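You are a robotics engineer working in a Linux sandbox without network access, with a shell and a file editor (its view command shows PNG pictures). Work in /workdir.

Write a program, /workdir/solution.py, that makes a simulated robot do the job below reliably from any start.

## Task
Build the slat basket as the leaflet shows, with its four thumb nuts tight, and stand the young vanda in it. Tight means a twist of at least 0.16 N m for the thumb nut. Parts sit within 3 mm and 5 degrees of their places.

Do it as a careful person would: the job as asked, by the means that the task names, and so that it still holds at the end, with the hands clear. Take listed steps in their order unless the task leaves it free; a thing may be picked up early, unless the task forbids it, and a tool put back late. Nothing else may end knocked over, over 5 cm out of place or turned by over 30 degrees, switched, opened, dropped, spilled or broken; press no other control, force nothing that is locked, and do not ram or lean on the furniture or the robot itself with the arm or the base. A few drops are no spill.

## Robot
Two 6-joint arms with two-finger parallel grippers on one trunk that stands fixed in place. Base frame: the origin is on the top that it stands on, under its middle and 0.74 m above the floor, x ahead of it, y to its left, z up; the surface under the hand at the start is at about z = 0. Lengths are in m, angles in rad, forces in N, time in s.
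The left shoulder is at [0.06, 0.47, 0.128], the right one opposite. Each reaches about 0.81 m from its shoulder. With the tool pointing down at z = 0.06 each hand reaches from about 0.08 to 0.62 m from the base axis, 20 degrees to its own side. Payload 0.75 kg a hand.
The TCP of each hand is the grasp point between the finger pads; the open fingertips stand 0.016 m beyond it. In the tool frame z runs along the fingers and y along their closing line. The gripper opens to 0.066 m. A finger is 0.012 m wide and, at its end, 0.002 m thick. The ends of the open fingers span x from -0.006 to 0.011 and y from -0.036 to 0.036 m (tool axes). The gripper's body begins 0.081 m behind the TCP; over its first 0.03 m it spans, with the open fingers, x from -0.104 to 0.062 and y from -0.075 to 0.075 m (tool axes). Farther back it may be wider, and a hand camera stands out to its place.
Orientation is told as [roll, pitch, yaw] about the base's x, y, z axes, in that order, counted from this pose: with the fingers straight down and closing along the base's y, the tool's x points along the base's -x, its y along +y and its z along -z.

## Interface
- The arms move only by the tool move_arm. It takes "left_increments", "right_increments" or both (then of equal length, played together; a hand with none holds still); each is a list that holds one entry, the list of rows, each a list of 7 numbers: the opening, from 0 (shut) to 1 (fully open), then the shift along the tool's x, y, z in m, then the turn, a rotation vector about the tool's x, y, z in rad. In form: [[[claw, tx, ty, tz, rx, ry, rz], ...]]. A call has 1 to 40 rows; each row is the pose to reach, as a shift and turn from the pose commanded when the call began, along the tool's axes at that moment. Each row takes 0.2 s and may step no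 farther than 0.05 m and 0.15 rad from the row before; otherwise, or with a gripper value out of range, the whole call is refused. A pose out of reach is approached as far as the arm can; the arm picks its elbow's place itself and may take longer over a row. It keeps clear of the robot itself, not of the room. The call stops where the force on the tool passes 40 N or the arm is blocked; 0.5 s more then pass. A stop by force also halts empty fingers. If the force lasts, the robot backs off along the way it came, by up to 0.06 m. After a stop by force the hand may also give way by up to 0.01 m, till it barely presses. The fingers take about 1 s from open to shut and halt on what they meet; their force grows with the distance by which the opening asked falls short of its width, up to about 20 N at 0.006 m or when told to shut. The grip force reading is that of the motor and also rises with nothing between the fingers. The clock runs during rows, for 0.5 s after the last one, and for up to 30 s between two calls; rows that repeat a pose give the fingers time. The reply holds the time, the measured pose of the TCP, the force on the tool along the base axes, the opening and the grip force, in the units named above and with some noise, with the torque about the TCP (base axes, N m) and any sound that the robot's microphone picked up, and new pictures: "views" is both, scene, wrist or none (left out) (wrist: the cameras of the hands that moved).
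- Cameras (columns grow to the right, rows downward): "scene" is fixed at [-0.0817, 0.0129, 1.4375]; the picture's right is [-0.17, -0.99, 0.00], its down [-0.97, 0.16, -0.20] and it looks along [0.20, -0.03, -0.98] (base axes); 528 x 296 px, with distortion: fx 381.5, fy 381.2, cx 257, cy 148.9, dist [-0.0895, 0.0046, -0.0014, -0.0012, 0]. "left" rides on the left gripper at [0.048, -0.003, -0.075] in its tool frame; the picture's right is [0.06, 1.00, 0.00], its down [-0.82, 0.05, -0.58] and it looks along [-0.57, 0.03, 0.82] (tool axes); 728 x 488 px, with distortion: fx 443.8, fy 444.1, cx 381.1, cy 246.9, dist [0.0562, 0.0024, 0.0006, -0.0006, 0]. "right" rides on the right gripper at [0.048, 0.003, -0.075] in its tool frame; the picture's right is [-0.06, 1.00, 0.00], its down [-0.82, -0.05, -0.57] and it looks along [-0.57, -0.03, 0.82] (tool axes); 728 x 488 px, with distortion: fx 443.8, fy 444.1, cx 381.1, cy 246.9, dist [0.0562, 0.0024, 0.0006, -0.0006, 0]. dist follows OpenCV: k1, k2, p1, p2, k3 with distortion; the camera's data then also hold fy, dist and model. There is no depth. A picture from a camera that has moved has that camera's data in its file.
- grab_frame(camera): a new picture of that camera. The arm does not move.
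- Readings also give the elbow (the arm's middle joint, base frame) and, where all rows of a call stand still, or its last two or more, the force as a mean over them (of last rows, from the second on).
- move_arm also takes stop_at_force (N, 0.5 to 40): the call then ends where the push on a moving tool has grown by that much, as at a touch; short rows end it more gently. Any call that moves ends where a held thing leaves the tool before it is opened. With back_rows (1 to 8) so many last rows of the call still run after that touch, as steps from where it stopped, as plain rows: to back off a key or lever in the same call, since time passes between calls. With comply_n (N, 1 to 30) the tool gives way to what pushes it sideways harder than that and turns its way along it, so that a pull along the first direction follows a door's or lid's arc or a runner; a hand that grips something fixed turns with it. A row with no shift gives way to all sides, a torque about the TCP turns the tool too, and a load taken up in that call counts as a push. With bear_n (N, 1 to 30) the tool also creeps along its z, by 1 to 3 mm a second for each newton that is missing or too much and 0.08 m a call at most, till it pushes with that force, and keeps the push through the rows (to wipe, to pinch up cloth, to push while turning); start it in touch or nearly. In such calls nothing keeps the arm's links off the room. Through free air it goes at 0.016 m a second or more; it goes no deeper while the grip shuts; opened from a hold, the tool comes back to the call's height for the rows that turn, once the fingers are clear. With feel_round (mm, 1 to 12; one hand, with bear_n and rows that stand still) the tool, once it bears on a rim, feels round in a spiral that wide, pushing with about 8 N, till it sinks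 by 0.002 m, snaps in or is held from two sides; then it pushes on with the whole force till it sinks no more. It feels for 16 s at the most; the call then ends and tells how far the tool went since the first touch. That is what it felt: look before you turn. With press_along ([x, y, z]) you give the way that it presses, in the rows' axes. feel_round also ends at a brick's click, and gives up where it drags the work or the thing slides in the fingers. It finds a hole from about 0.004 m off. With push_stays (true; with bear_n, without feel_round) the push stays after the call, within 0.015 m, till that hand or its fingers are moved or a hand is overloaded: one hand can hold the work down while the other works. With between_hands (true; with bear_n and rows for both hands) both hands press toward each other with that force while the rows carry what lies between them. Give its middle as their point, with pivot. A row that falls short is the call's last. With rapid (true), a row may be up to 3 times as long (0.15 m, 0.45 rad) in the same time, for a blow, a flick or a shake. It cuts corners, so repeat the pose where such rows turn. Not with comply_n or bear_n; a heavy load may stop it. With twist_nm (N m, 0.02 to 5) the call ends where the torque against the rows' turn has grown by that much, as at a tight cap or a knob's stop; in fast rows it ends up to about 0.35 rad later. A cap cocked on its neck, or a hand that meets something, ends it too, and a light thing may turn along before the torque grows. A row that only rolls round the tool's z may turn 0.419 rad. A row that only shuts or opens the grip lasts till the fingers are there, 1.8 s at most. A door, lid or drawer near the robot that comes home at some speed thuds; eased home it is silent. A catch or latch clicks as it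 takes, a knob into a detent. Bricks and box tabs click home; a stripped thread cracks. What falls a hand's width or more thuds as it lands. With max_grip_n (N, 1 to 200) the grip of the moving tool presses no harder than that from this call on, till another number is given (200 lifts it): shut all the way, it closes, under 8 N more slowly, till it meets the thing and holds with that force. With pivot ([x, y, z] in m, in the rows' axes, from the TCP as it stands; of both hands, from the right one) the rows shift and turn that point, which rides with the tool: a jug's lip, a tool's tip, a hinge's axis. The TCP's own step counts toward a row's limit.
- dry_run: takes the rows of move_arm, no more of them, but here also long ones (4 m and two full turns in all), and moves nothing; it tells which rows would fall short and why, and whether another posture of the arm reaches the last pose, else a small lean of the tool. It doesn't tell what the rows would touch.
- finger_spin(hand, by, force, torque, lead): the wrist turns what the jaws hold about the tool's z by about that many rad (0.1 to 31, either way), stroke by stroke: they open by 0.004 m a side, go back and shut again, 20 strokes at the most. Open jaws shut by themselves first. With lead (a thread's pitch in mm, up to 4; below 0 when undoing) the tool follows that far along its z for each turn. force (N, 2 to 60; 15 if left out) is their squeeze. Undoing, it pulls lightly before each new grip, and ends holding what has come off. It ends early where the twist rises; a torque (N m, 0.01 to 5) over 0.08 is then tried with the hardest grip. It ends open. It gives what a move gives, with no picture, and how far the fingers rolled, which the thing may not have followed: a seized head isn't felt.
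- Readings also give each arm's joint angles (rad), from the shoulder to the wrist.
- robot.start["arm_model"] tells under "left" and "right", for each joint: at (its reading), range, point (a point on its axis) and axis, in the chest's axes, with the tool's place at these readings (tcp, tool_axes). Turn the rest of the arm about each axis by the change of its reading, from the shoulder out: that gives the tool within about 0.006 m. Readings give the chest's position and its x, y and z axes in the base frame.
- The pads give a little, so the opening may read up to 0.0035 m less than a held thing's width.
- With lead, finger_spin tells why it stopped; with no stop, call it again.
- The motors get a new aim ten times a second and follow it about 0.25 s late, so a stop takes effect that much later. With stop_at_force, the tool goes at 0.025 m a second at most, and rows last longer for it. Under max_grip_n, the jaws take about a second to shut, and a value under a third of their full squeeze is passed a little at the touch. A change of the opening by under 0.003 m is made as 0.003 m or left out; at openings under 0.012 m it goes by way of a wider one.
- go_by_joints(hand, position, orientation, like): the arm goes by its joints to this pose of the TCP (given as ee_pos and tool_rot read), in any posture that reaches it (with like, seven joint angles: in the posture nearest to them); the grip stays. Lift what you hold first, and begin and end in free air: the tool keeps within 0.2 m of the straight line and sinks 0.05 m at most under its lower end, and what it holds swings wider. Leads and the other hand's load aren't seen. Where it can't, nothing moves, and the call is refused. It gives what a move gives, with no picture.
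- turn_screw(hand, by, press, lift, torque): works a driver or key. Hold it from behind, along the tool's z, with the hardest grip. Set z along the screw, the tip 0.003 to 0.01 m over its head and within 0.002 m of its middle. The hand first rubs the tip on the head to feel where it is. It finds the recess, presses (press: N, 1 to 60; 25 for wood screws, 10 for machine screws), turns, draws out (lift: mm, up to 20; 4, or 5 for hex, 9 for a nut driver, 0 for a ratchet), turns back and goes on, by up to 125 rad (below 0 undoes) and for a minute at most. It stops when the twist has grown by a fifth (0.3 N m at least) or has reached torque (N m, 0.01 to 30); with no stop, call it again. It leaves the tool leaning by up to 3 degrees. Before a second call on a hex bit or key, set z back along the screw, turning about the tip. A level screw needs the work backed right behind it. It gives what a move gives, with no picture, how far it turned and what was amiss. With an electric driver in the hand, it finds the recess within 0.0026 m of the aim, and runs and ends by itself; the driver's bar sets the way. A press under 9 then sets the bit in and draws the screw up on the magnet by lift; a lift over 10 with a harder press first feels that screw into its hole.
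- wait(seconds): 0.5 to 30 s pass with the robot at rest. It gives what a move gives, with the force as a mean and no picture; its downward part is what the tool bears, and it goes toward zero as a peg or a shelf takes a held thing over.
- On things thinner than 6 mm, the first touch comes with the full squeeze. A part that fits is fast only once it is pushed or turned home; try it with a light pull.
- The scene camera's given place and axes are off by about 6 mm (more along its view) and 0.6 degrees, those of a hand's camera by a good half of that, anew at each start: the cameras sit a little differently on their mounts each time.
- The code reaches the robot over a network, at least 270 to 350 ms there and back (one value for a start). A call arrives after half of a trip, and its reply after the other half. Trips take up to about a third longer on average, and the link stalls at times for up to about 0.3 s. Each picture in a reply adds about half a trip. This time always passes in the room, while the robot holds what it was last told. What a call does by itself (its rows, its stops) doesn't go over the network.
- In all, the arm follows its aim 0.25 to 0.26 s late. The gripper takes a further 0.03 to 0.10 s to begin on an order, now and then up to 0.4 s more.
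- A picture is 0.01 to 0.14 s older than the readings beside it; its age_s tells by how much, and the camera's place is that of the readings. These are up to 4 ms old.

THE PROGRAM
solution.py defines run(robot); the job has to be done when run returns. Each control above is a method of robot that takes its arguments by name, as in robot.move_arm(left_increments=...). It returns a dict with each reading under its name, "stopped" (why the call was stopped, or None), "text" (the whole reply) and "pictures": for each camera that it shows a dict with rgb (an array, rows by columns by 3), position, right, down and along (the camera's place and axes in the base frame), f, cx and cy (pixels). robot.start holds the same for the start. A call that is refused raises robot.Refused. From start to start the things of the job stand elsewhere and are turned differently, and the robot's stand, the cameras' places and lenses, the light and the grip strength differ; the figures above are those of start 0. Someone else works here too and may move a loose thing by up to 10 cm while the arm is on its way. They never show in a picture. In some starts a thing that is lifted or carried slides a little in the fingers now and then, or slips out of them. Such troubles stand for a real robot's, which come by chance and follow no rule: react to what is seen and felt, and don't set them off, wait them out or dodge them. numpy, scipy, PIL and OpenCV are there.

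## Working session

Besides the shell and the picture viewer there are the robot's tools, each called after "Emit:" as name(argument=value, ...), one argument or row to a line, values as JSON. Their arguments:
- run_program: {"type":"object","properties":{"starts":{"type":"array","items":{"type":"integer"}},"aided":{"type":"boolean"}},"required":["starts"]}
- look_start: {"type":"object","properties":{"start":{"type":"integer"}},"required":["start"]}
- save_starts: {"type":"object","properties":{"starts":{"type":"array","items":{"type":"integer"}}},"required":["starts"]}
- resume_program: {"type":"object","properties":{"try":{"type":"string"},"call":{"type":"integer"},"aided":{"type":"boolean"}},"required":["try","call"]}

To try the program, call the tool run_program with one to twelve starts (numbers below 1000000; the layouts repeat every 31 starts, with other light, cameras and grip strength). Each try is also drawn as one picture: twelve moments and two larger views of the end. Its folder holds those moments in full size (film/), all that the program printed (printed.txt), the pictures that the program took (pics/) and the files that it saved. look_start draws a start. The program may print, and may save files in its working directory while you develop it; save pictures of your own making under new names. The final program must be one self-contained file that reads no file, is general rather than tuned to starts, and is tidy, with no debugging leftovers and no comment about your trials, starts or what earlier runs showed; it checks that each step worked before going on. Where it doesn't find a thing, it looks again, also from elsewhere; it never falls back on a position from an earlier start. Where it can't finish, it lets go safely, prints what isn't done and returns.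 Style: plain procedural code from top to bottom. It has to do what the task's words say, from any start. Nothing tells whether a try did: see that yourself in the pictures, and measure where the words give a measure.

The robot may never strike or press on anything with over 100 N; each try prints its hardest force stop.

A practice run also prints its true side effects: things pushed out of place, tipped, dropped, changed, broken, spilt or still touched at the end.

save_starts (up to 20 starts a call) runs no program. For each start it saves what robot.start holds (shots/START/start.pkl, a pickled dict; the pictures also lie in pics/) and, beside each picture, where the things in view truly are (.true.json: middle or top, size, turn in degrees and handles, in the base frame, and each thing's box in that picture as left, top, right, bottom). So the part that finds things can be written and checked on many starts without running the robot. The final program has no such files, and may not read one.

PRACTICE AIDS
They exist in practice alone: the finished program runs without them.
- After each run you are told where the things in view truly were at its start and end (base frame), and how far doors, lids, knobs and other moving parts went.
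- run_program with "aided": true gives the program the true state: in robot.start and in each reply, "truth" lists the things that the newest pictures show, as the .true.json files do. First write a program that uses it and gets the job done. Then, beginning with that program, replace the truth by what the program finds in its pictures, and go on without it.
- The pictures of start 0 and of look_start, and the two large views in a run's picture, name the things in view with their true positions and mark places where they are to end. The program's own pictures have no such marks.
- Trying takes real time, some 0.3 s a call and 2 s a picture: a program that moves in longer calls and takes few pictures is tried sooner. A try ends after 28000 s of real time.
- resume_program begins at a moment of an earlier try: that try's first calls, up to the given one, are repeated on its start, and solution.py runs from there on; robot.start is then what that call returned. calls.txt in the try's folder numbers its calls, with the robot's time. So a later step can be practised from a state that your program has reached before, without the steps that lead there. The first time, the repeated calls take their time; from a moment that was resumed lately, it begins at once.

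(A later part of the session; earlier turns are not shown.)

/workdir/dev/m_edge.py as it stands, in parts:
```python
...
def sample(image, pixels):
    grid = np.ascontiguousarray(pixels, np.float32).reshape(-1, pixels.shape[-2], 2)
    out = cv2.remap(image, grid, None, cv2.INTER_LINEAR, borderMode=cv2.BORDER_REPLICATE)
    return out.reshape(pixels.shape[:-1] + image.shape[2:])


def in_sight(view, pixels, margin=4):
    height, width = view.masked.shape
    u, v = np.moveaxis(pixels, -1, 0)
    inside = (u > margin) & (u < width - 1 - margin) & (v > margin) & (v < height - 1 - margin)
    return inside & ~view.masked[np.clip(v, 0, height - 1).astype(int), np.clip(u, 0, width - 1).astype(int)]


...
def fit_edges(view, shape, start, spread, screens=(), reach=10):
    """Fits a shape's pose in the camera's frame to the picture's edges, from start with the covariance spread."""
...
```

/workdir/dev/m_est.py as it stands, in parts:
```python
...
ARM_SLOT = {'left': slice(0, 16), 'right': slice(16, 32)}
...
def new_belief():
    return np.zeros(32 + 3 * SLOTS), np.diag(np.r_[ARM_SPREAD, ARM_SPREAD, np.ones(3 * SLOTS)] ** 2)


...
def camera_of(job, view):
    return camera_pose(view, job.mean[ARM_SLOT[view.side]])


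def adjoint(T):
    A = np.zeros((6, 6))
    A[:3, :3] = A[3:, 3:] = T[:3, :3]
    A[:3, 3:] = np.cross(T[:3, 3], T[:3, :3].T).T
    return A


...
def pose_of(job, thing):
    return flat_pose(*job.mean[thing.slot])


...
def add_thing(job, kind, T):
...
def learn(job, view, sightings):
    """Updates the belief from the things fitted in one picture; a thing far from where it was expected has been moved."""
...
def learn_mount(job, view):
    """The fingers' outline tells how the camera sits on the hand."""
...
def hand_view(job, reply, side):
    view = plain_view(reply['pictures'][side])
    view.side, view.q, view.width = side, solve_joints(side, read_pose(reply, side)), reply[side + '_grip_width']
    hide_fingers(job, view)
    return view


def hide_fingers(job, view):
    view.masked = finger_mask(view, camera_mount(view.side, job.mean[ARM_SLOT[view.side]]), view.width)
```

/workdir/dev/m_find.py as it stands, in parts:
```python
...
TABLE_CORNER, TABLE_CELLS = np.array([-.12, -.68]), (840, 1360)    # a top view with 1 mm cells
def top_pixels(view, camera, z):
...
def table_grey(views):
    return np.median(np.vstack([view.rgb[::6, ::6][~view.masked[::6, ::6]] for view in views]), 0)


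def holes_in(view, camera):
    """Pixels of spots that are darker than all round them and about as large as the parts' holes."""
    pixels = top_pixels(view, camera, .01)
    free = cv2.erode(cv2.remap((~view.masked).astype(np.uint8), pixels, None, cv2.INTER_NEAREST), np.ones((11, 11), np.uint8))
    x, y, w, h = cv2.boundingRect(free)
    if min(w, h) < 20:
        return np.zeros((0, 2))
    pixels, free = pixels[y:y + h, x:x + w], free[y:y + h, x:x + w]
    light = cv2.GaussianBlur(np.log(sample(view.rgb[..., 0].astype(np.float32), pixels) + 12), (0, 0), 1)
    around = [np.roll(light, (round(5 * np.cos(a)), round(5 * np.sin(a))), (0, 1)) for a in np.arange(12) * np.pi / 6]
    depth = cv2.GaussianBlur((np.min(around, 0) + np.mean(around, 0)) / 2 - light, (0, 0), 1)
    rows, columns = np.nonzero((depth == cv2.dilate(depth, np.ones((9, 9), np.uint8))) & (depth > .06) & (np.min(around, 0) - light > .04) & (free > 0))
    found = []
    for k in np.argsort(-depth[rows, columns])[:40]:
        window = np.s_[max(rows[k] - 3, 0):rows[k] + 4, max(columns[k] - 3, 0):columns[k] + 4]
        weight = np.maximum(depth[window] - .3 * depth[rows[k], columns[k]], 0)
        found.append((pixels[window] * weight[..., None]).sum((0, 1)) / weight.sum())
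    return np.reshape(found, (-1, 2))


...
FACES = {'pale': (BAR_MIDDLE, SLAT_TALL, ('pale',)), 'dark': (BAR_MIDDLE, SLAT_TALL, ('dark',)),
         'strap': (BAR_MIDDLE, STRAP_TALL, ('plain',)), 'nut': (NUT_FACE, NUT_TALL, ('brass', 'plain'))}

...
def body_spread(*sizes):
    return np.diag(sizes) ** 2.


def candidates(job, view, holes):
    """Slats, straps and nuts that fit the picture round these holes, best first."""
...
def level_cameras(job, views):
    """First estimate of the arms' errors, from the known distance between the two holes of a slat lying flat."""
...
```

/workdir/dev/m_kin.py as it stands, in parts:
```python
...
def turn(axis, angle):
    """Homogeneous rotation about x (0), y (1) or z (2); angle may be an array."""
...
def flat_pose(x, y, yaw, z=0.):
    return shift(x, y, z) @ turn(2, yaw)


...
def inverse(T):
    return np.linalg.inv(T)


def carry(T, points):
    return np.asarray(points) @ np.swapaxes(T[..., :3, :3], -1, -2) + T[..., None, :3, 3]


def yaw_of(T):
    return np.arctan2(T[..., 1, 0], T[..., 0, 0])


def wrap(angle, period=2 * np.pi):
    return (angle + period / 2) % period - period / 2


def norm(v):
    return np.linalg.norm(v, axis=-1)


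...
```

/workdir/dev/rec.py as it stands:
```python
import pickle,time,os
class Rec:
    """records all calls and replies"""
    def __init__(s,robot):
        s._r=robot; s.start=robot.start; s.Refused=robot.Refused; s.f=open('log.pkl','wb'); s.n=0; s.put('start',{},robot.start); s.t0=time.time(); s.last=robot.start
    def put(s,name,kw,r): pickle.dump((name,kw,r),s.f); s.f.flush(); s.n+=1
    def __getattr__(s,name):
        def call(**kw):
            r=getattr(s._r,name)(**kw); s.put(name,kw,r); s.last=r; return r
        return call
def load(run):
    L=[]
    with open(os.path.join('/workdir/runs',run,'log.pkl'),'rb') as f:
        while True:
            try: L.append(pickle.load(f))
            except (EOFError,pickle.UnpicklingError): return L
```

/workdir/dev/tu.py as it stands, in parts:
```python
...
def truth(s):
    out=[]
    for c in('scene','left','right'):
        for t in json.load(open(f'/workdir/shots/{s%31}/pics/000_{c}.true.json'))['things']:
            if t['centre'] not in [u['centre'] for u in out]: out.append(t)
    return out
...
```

View /workdir/tmp/a.png

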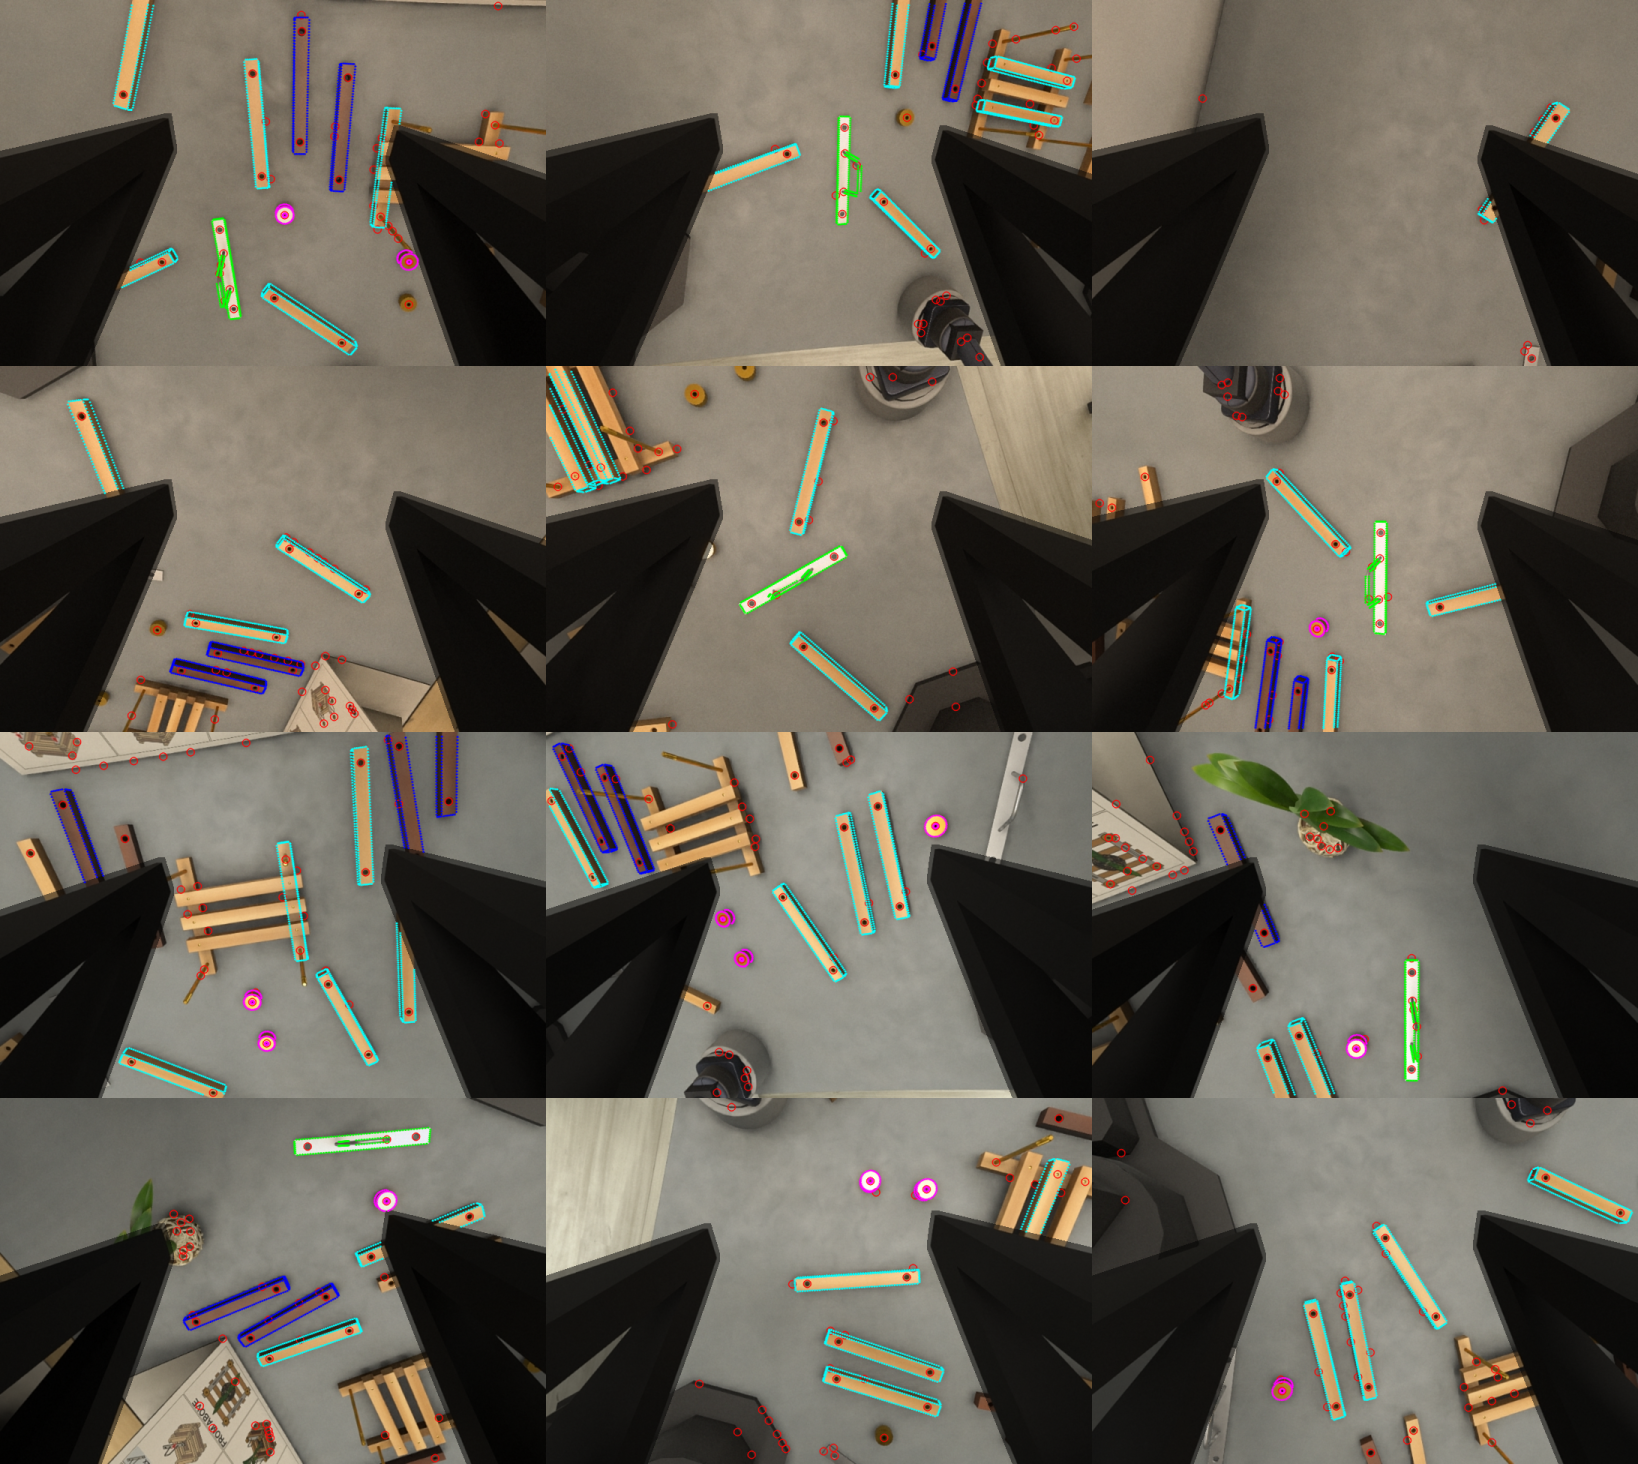

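```bash
cd /workdir && python3 - <<'E'
import re
s=open('dev/m_find.py').read()
s=s.replace("(depth > .06) & (np.min(around, 0) - light > .04)","(depth > .09) & (np.min(around, 0) - light > .07)")
s=s.replace("('brass', 'plain'))}","('brass', 'plain', 'pale'))}")
s+='''

def find_base(job, views):
    """The base's pose in each picture that shows it, by matching its outline in a top view and fitting its edges."""
    total, count = 0, .5
    for view in views:
        pixels = top_pixels(view, camera_of(job, view), .02)[2::4, 2::4]
        red, green, blue = np.moveaxis(sample(view.rgb, pixels) / job.grey[view.side], -1, 0)
        seen = in_sight(view, pixels)
        total, count = total + seen * (2. * ((red - blue > .25 * red) & (green - blue > .35 * (red - blue))) - 1), count + seen
    grid = np.dstack([*np.mgrid[-28:29, -28:29] * .004, np.zeros((57, 57))])
    guesses = []
    for yaw in np.radians(np.arange(-90, 90, 4)):
        x, y = np.abs(np.moveaxis(carry(turn(2, -yaw), grid), -1, 0))[:2]
        wood = ((x < .075) & (np.abs(y - PITCH) < .009)) | ((x < .037) & (y < .075))
        pattern = np.where(wood, 1 + 2. * (x > .04), -.8 * ((x < .088) & (y < .088)))
        _, score, _, (column, row) = cv2.minMaxLoc(cv2.filter2D((total / count).astype(np.float32), -1, pattern.astype(np.float32)))
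        guesses.append((score, flat_pose(*(TABLE_CORNER + np.array([row, column]) * .004 + .002), yaw)))
    for _, T in sorted(guesses, key=lambda guess: -guess[0])[:6]:
        fits = [(view, fit_edges(view, BASE, inverse(camera_of(job, view)) @ T, body_spread(.005, .005, .004, .015, .015, .04), reach=14)) for view in views]
        fits = [(view, fit) for view, fit in fits if fit and fit.count > 250 and fit.support > .6]
        if fits:
            return sorted(fits, key=lambda item: -item[1].count)
    return []


def note_base(job, views):
    fits = find_base(job, views)
    for view, fit in fits:
        job.base = job.base or add_thing(job, 'base', camera_of(job, view) @ fit.T)
        learn(job, view, [(job.base, facing_like(job, view, job.base, fit))])
    return bool(fits)


def facing_like(job, view, thing, fit):
    """The fit, turned about the vertical as far as the thing's symmetry allows, to match the thing's known yaw."""
    angle = yaw_of(pose_of(job, thing)) - yaw_of(camera_of(job, view) @ fit.T)
    spin = turn(2, angle if thing.kind == 'nut' else angle - wrap(angle, np.pi))
    A = adjoint(inverse(spin))
    return Record(**{**vars(fit), 'T': fit.T @ spin, 'offset': A @ fit.offset, 'cover': A @ fit.cover @ A.T})


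def inside_basket(job, T):
    return job.base is not None and np.abs((inverse(pose_of(job, job.base)) @ T)[:2, 3]).max() < .072


def note_things(job, view):
    """Enters the loose things that the picture shows, and counts against those that it should show and doesn't."""
    camera, sightings = camera_of(job, view), []
    for kind, fit in candidates(job, view, holes_in(view, camera)):
        T = camera @ fit.T
        if inside_basket(job, T):
            continue
        same = [thing for thing in job.things if thing.kind == kind and norm((pose_of(job, thing) - T)[:2, 3]) < .016]
        thing = same[0] if same else add_thing(job, kind, T)
        sightings.append((thing, facing_like(job, view, thing, fit)))
    learn(job, view, sightings)
    return sightings
'''
open('dev/m_find.py','w').write(s)
E
cat > tmp/t2.py <<'E'
import sys; sys.path.insert(0,'dev')
from m_find import *; from tu import *
for s in map(int,sys.argv[1:]):
    L=rec.load(f'007_start{s}'); job=Record(things=[],names=0,base=None); job.mean,job.cover=new_belief(); t0=time.time()
    V={side:[hand_view(job,r,side) for n,kw,r in L[1:] if side in r.get('pictures',{})][:9] for side in SIDES}
    job.grey={}
    for side in SIDES:
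        ok=[learn_mount(job,v) for v in V[side][2:4]]
        for v in V[side]: hide_fingers(job,v)
        job.grey[side]=table_grey(V[side][:6])
    level_cameras(job,V['left'][:6]+V['right'][:6]); m0=job.mean.copy()
    b=[note_base(job,V[side][:6]) for side in SIDES]
    for side in SIDES:
        for v in V[side][:6]: note_things(job,v)
    print(s,b,'base',job.mean[job.base.slot]*1000,'t',round(time.time()-t0))
    for side in SIDES: print('  ',np.degrees(job.mean[ARM_SLOT[side]][:10]),np.degrees(job.mean-m0)[ARM_SLOT[side]][:6])
    tr=truth(s); E=[]; extra=[]
    for th in job.things:
        p=job.mean[th.slot]; t=min(tr,key=lambda t:norm(p[:2]-t['centre'][:2])); d=p[:2]-t['centre'][:2]
        if norm(d)<.015 and th.kind[:4] in t['name']: E.append(np.r_[d*1000,np.degrees(wrap(p[2]-np.radians(t['yaw']),np.pi))*(th.kind!='nut'),th.seen])
        elif th.kind!='base': extra.append((th.kind,p[:2].round(3).tolist(),th.seen))
    E=np.array(E); print('  ',len(E),'mean',E.mean(0),'sd',E.std(0),'minseen',E[:,3].min(),extra)
    pickle.dump(job,open(f'tmp/job{s}.pkl','wb'))
E
python3 tmp/t2.py 0 2 3 4 5 > tmp/o1 2>&1 & python3 tmp/t2.py 7 8 9 12 13 > tmp/o2 2>&1; wait; cat tmp/o1 tmp/o2
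```

```text
0 [True, True] base [351.97  30.38  -0.04] t 9
   [ 0.15 -0.14 -0.11 -0.01  0.76 -2.03  0.53 -0.02  0.34  2.84] [ 0.15 -0.83  0.5  -0.72 -0.19  0.55]
   [-0.89 -0.41  0.07  2.3   0.64 -2.99  0.48 -0.59  1.45  1.97] [-0.89 -0.04  0.25 -0.03 -0.23  0.83]
   15 mean [-0.92  1.58 -0.07  4.13] sd [0.42 0.64 0.31 1.31] minseen 2.0 [('nut', [0.168, -0.073], 5), ('nut', [0.503, -0.072], 4), ('nut', [0.182, 0.058], 5), ('nut', [0.288, -0.415], 1), ('nut', [0.297, -0.398], 1), ('nut', [0.631, -0.038], 1)]
2 [True, True] base [350.47 -21.03   0.35] t 8
   [ 0.3  -0.04 -0.21 -0.51  0.75  0.89  0.22  0.57 -0.71  0.98] [ 0.3  -0.16 -0.68 -0.12  0.27 -2.97]
   [ 0.67  0.86 -0.17 -2.53  1.78 -0.1  -1.31 -2.81  0.55  0.62] [ 0.67  0.64  0.22  0.08  0.2  -0.09]
   15 mean [-2.27  0.05 -0.05  4.4 ] sd [0.68 0.6  0.25 1.25] minseen 2.0 [('nut', [0.16, 0.135], 5), ('nut', [0.17, 0.192], 4), ('nut', [0.171, 0.05], 4), ('strap', [0.547, -0.031], 1), ('nut', [0.527, -0.392], 1), ('nut', [0.525, -0.37], 2), ('nut', [0.534, -0.359], 1), ('nut', [0.629, -0.127], 2)]
3 [True, True] base [349.94  80.56  -6.35] t 9
   [-0.17  0.22 -0.65  4.43 -1.26 -0.21 -0.21  0.56 -1.88 -1.32] [-0.17  0.37 -1.12  1.72  1.09 -2.02]
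   [-0.99 -1.51  0.65  2.38  1.63  2.14  3.97 -0.66  1.88 -5.62] [-0.99 -2.24  0.74  0.5   3.39 -1.47]
   18 mean [1.18 4.75 0.19 3.39] sd [8.03 4.6  0.79 1.16] minseen 1.0 [('pale', [0.46, -0.046], 3), ('pale', [0.392, -0.012], 3), ('nut', [0.495, 0.213], 2), ('nut', [0.508, 0.073], 4), ('nut', [0.221, 0.213], 4), ('dark', [0.422, -0.11], 1), ('pale', [0.252, -0.183], 1), ('nut', [0.49, 0.062], 1), ('dark', [0.372, 0.22], 1), ('strap', [0.294, 0.338], 1), ('nut', [0.555, -0.278], 3), ('nut', [0.559, -0.296], 3), ('nut', [0.581, -0.265], 1)]
4 [True, True] base [305.81  81.43   6.66] t 9
   [-0.83  0.1  -0.01  3.18 -0.14 -1.05 -0.12  0.11 -1.45 -1.38] [-0.83 -0.74  0.43  1.11 -1.47  1.68]
   [ 1.15  0.34 -0.2  -1.88 -1.78 -2.03 -0.35  0.01 -2.76 -1.41] [ 1.15 -0.16  0.24 -0.23 -0.34  0.38]
   15 mean [2.6  2.04 0.27 4.27] sd [1.58 1.05 0.26 1.34] minseen 2.0 [('nut', [0.199, 0.147], 4), ('nut', [0.182, -0.036], 3), ('nut', [0.202, 0.088], 4), ('nut', [0.506, -0.27], 2), ('nut', [0.541, -0.272], 1)]
5 [True, True] base [351.9  -71.03  -1.75] t 8
   [ 1.4  -0.28 -0.32 -3.07  1.01  1.9   0.83 -0.25  2.59  3.62] [ 1.4  -0.24 -0.37 -0.33  1.21  0.14]
   [-1.04 -0.21 -0.38  2.22  1.08  0.12  0.28  0.26  1.46  1.49] [-1.04 -0.09 -0.09  0.46  0.12 -0.18]
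   14 mean [-1.01  0.28  0.1   4.07] sd [0.6  0.53 0.25 1.75] minseen 1.0 [('nut', [0.288, 0.066], 7), ('nut', [0.066, 0.153], 6), ('nut', [0.206, -0.121], 4), ('nut', [0.409, -0.496], 1), ('nut', [0.395, -0.472], 1)]
7 [True, True] base [356.63 -65.37  11.43] t 9
   [ 0.3   0.21 -0.39  1.44  0.57  0.17 -0.26 -0.15  2.98  3.95] [ 0.3  -0.76  0.33 -0.02 -0.11 -0.9 ]
   [ 0.33  0.07 -0.19  1.17 -1.99  5.66  0.01 -0.17 -0.17  0.6 ] [ 0.33 -0.15 -0.14  0.71  0.07 -0.43]
   15 mean [3.92 4.82 0.41 3.8 ] sd [1.87 1.28 0.38 1.64] minseen 1.0 [('nut', [0.149, -0.04], 5), ('nut', [0.468, -0.107], 3), ('nut', [0.096, 0.069], 7), ('nut', [0.476, -0.436], 2), ('nut', [0.578, 0.019], 1)]
8 [True, True] base [354.69  32.     8.19] t 8
   [-0.38  0.24 -0.22  2.3   0.84 -2.32 -0.29 -0.11 -1.51  0.47] [-0.38 -0.1  -0.23  0.11  0.36 -0.88]
   [ 0.57  0.18 -0.47 -0.56 -1.37  0.34 -0.32  0.32  0.42  1.52] [ 0.57 -0.08  0.04  0.16  0.12  0.58]
   15 mean [1.78 2.45 0.48 4.4 ] sd [1.85 1.18 0.3  0.88] minseen 2.0 [('nut', [0.491, 0.029], 6), ('nut', [0.497, -0.038], 4), ('nut', [0.223, -0.02], 4)]
9 [True, True] base [353.09 -75.22  -8.18] t 8
   [ 0.15  0.17 -0.57 -1.66 -0.61  2.49  0.03 -0.03 -0.49  0.35] [ 0.15  0.48 -0.95 -0.21 -0.95 -4.94]
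   [ 0.2   0.07  0.03 -1.96  1.19  2.95  0.04 -0.68 -1.52  0.92] [ 0.2  -0.34  0.33 -0.03 -0.02  0.44]
   15 mean [ 0.21 -3.39 -0.33  4.13] sd [2.2  1.2  0.32 1.36] minseen 2.0 [('nut', [0.165, -0.068], 4), ('nut', [0.291, 0.109], 4), ('nut', [0.273, -0.371], 5), ('strap', [0.548, -0.225], 1), ('nut', [0.52, -0.422], 1), ('nut', [0.581, -0.098], 1)]
12 [True, True] base [313.16  77.87   5.44] t 10
   [ 1.68 -0.15 -0.05 -3.92 -1.36 -3.2   0.52 -1.61 -0.67 -0.78] [ 1.68 -0.15  0.33  0.04 -0.02 -0.54]
   [-0.35 -0.58  0.51  0.96 -3.38  0.52  0.85 -1.27 -1.39  0.54] [-0.35 -0.88  0.87 -0.18  0.08  0.08]
   15 mean [ 9.95 -1.52  0.48  4.93] sd [1.26 1.06 0.28 1.69] minseen 2.0 [('nut', [0.44, 0.162], 4), ('nut', [0.102, 0.068], 6), ('nut', [0.185, 0.066], 6), ('nut', [0.484, -0.219], 2), ('nut', [0.479, -0.234], 1), ('nut', [0.316, 0.266], 1), ('nut', [0.497, -0.23], 1)]
13 [True, True] base [350.42 173.38 -23.6 ] t 8
   [-2.35 -0.08  0.31  3.24 -1.44 -1.52 -0.04 -0.37 -0.   -0.26] [-2.35 -0.1  -0.01 -0.07 -0.36  0.61]
   [-0.32  0.48  0.08 -1.07  2.26 -0.53  0.17 -0.29  1.83 -3.7 ] [-0.32  0.43 -0.27 -0.16  0.76 -0.61]
   17 mean [-1.99 -0.79 -1.03  3.59] sd [5.02 3.58 0.52 1.54] minseen 1.0 [('nut', [0.234, 0.118], 4), ('nut', [0.144, 0.132], 5), ('nut', [0.071, 0.133], 4), ('nut', [0.604, 0.063], 1), ('nut', [0.542, -0.17], 1), ('nut', [0.552, -0.197], 1), ('nut', [0.534, -0.19], 1)]
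```

```bash
cd /workdir; ls; ls dev tmp runs; wc -l dev/*.py; cat solution.py
```

```text
dev
pics
runs
shots
solution.py
start0
tmp
dev:
__pycache__
edge.py
ex.py
geo.py
kin.py
ls.py
m_edge.py
m_est.py
m_find.py
m_kin.py
m_move.py
m_shape.py
rec.py
sheet.py
tu.py

runs:
003_start1
004_start0
005_start0
006_start0
006_start2
007_start0
007_start1
007_start12
007_start13
007_start2
007_start3
007_start4
007_start5
007_start6
007_start7
007_start8
007_start9

tmp:
Ts.pkl
a.png
b.png
ba.py
c.png
d.png
e.png
fing.py
fing2.py
fr.py
job0.pkl
job12.pkl
job13.pkl
job2.pkl
job3.pkl
job4.pkl
job5.pkl
job7.pkl
job8.pkl
job9.pkl
k.py
k2.py
k3.py
lay.py
o1
o2
t.py
t1.py
t2.py
   89 dev/edge.py
   30 dev/ex.py
   26 dev/geo.py
   22 dev/kin.py
    9 dev/ls.py
  168 dev/m_edge.py
  153 dev/m_est.py
  192 dev/m_find.py
  113 dev/m_kin.py
   81 dev/m_move.py
   49 dev/m_shape.py
   16 dev/rec.py
   17 dev/sheet.py
   15 dev/tu.py
  980 total
import sys,time; sys.path.insert(0,'/workdir/dev')
from m_move import *
from rec import Rec
np.set_printoptions(suppress=True,linewidth=200,precision=1)
SURVEY=[(.42,.13,.33,-3.1,-.35,0),(.262,.33,.33,-2.87,-.35,.3),(.444,.46,.3,-2.87,-.5,0),(.37,.44,.33,-1.245,-.2,0),(.144,.14,.33,1.2,-.5,0),(.13,.27,.33,0,-.5,-.3)]
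def run(robot):
    robot=Rec(robot)
    job=Record(robot=robot,arms={s:new_arm(s) for s in SIDES}); take_readings(job,robot.start)
    def go(arm,T,tag,**kw):
        q=solve_joints(arm.side,T); r=follow(job,arm,[q],**kw)
        print(robot.n-1,tag,arm.side,r['t'],r['stopped'],'err',(forward(arm.side,arm.q)[:3,3]-T[:3,3])*1000,'dq',(arm.q-q)*1000,'off',(arm.command-arm.q)*1000,'edge',arm.edge,'sag',arm.sag*1000,'play',arm.play*1000,flush=True)
    for s,arm in job.arms.items():
        m=1 if s=='left' else -1
        T=shift(z=.02)@forward(s,arm.q); fix_command(job,arm,solve_joints(s,T))
        go(arm,hand_pose(.3,m*.36,.33,0,-.2),'park')
    for s,arm in job.arms.items():
        m=1 if s=='left' else -1
        for x,y,z,yaw,lean,sway in SURVEY:
            T=hand_pose(x,m*y,z,m*yaw,lean,m*sway); go(arm,T,'survey',views='wrist',rest=2)
        for x,y,z,yaw in [(.2,.12,.2,0),(.3,.2,.2,-1.2),(.3,.1,.15,-.5)]:
            T=hand_pose(x,m*y,z,m*yaw); go(arm,T,'near',views='wrist',rest=2)
        for k in range(3): go(arm,T,'fine')
        T=shift(z=-.01)@T; go(arm,T,'down',step=.005)
        for k in range(2): go(arm,T,'fine')
        for o in (.04,.02): set_opening(job,arm,o,3,views='wrist')
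        arm.opening=FULL_OPEN
        go(arm,hand_pose(.25,m*.15,.28,0),'up')
        go(arm,hand_pose(.3,m*.36,.33,0,-.2),'park')
    print('real',time.time()-robot.t0)
```

```bash
cd /workdir; cat dev/m_kin.py dev/m_move.py
```

```text
import cv2
import numpy as np
from types import SimpleNamespace as Record
from scipy.linalg import block_diag
from scipy.optimize import least_squares
from scipy.spatial.transform import Rotation

SIDES = ('left', 'right')
SHOULDER = {'left': np.array([.06, .47, .128]), 'right': np.array([.06, -.47, .128])}
UPPER_ARM, ELBOW_LEAD, FOREARM, HAND = np.hypot(.0596, .3), np.arctan2(.0596, .3), .3, .1997
JOINT_LOW = np.array([-2.9, -1.6, .22, -2.0, .3, -2.95])
JOINT_HIGH = np.array([2.9, 1.17, 3.0, 2.0, 2.14, 2.95])
DOWN = np.diag([-1., 1., -1., 1.])
FINGERTIP, FULL_OPEN = .016, .066


# ---------------------------------------------------------------- poses

def turn(axis, angle):
    """Homogeneous rotation about x (0), y (1) or z (2); angle may be an array."""
    angle = np.asarray(angle, float)
    i, j = (axis + 1) % 3, (axis + 2) % 3
    T = np.zeros(angle.shape + (4, 4))
    T[..., axis, axis] = T[..., 3, 3] = 1
    T[..., i, i] = T[..., j, j] = np.cos(angle)
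    T[..., j, i] = np.sin(angle)
    T[..., i, j] = -np.sin(angle)
    return T


def shift(x=0., y=0., z=0.):
    x, y, z = np.broadcast_arrays(x, y, z)
    T = np.zeros(x.shape + (4, 4)) + np.eye(4)
    T[..., :3, 3] = np.stack([x, y, z], -1)
    return T


def flat_pose(x, y, yaw, z=0.):
    return shift(x, y, z) @ turn(2, yaw)


def twist_pose(v):
    T = shift(*v[:3])
    T[:3, :3] = cv2.Rodrigues(np.array(v[3:6], float))[0]
    return T


def pose_twist(T):
    return np.r_[T[:3, 3], Rotation.from_matrix(T[:3, :3]).as_rotvec()]


def inverse(T):
    return np.linalg.inv(T)


def carry(T, points):
    return np.asarray(points) @ np.swapaxes(T[..., :3, :3], -1, -2) + T[..., None, :3, 3]


def yaw_of(T):
    return np.arctan2(T[..., 1, 0], T[..., 0, 0])


def wrap(angle, period=2 * np.pi):
    return (angle + period / 2) % period - period / 2


def norm(v):
    return np.linalg.norm(v, axis=-1)


# ---------------------------------------------------------------- arm geometry

def arm_frames(side, q):
    """Frames at the shoulder, the elbow, the wrist and the TCP."""
    q = np.asarray(q)
    shoulder = shift(*SHOULDER[side]) @ turn(2, q[..., 0]) @ turn(1, q[..., 1])
    elbow = shoulder @ shift(.0596, 0, .3) @ turn(1, q[..., 2])
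    wrist = elbow @ shift(z=FOREARM) @ turn(2, q[..., 3]) @ turn(1, q[..., 4])
    return shoulder, elbow, wrist, wrist @ turn(2, q[..., 5]) @ shift(z=HAND)


def forward(side, q):
    return arm_frames(side, q)[3]


def solve_joints(side, T):
    """Elbow-up joint angles for TCP poses; nan where the arm is too short."""
    w = T[..., :3, 3] - HAND * T[..., :3, 2] - SHOULDER[side]
    reach, q1 = norm(w), np.arctan2(w[..., 1], w[..., 0])
    cosine = (reach ** 2 - UPPER_ARM ** 2 - FOREARM ** 2) / (2 * UPPER_ARM * FOREARM)
    bend = np.where(np.abs(cosine) < 1, np.arccos(np.clip(cosine, -1, 1)), np.nan)
    upper = np.arctan2(norm(w[..., :2]), w[..., 2]) - np.arctan2(FOREARM * np.sin(bend), UPPER_ARM + FOREARM * np.cos(bend))
    R = turn(1, -upper - bend) @ turn(2, -q1) @ T
    return np.stack([q1, upper - ELBOW_LEAD, bend + ELBOW_LEAD, np.arctan2(R[..., 1, 2], R[..., 0, 2]),
                     np.arctan2(norm(R[..., :2, 2]), R[..., 2, 2]), np.arctan2(R[..., 2, 1], -R[..., 2, 0])], -1)


def joint_room(q):
    """How far the joints are from the limits that the program keeps; the elbow is kept bent."""
    low = JOINT_LOW + [0, 0, ELBOW_LEAD, 0, 0, 0]
    return np.nan_to_num(np.minimum(q - low, JOINT_HIGH - q).min(-1), nan=-1.)


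def read_pose(reply, side):
    T = shift(*reply[side + '_ee_pos'])
    T[:3, :3] = Rotation.from_euler('xyz', reply[side + '_tool_rot']).as_matrix()
    return T @ DOWN


def hand_pose(x, y, z, yaw, lean=0., sway=0.):
    """Fingers down, the camera looking towards yaw; lean tips the fingers that way."""
    return flat_pose(x, y, yaw, z) @ turn(1, -np.asarray(lean)) @ turn(0, sway) @ DOWN
from m_kin import *

# ---------------------------------------------------------------- moving an arm

START_SAG = np.array([0., -.012, -.008, 0., 0., 0.])
START_PLAY = np.array([.0025, .012, .009, .003, .004, .004])


def new_arm(side):
    return Record(side=side, q=None, command=None, edge=np.zeros(6), sag=START_SAG.copy(), play=START_PLAY.copy(),
                  opening=FULL_OPEN, width=FULL_OPEN, force=np.zeros(3), load=None)


def take_readings(job, reply):
    for arm in job.arms.values():
        arm.q = solve_joints(arm.side, read_pose(reply, arm.side))
        arm.width, arm.force = reply[arm.side + '_grip_width'], np.array(reply[arm.side + '_force'])
    return reply


def play_rows(job, arm, commands, **options):
    """Sends joint commands, one for each row, as increments of the tool."""
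    origin = inverse(forward(arm.side, arm.command))
    rows = [[arm.opening / FULL_OPEN, *map(float, pose_twist(origin @ T))] for T in forward(arm.side, np.array(commands))]
    options[arm.side + '_increments'] = [rows]
    reply = take_readings(job, job.robot.move_arm(**options))
    arm.command = commands[-1]
    if reply['stopped']:
        forget_command(arm)
    return reply


def forget_command(arm):
    arm.command, arm.edge = arm.q + arm.sag, np.zeros(6)


def fix_command(job, arm, q):
    """A short move by joints makes the commanded pose known exactly."""
    T = forward(arm.side, q + START_SAG)
    rpy = Rotation.from_matrix((T @ DOWN)[:3, :3]).as_euler('xyz')
    take_readings(job, job.robot.go_by_joints(hand=arm.side, position=T[:3, 3].tolist(), orientation=rpy.tolist()))
    arm.command, arm.edge, arm.sag = q + START_SAG, np.zeros(6), START_SAG.copy()


def spaced(side, path, step):
    """Resamples a joint path into rows no longer than step, easing in and out."""
    fine = np.vstack([np.linspace(a, b, 12, endpoint=False) for a, b in zip(path, path[1:])] + [path[-1]])
    T = forward(side, fine)
    spin = Rotation.from_matrix((inverse(T[:-1]) @ T[1:])[:, :3, :3]).magnitude()
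    length = np.r_[0, np.cumsum(np.maximum(norm(np.diff(T[:, :3, 3], axis=0)) / step, spin / min(.105, 4 * step)) + 1e-9)]
    count = int(length[-1] + 1.9) if length[-1] > .5 else 1
    pace = np.ones(count)
    pace[[0, -1]] = .5
    marks = np.cumsum(pace) / pace.sum() * length[-1]
    return np.stack([np.interp(marks, length, fine[:, j]) for j in range(6)], 1)


def follow(job, arm, path, step=.032, rest=1, free=True, **options):
    """Takes the arm's readings along a joint path, leading each joint by its friction."""
    rows = spaced(arm.side, np.vstack([arm.q, path]), step)
    parts = np.array_split(rows, (len(rows) + 23) // 24)
    for part in parts:
        last = part is parts[-1]
        commands, before, begin = [], arm.q, arm.q
        for q in part:
            arm.edge = np.clip(arm.edge + (q - before) / .0006, -1, 1)
            commands.append(q + arm.sag + arm.edge * arm.play)
            before = q
        reply = play_rows(job, arm, commands + commands[-1:] * (rest * last), **(options if last else {}))
        if reply['stopped']:
            return reply
        if free and last:
            miss = np.clip(part[-1] - arm.q, -.02, .02) * (np.abs(arm.edge) == 1)
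            arm.sag += .5 * miss
            arm.play = np.clip(arm.play + .12 * miss * arm.edge * (np.abs(part[-1] - begin) > .004), .5 * START_PLAY, 2 * START_PLAY)
    return reply


def set_opening(job, arm, opening, rows=1, **options):
    arm.opening = opening
    return play_rows(job, arm, [arm.command] * rows, **options)
```

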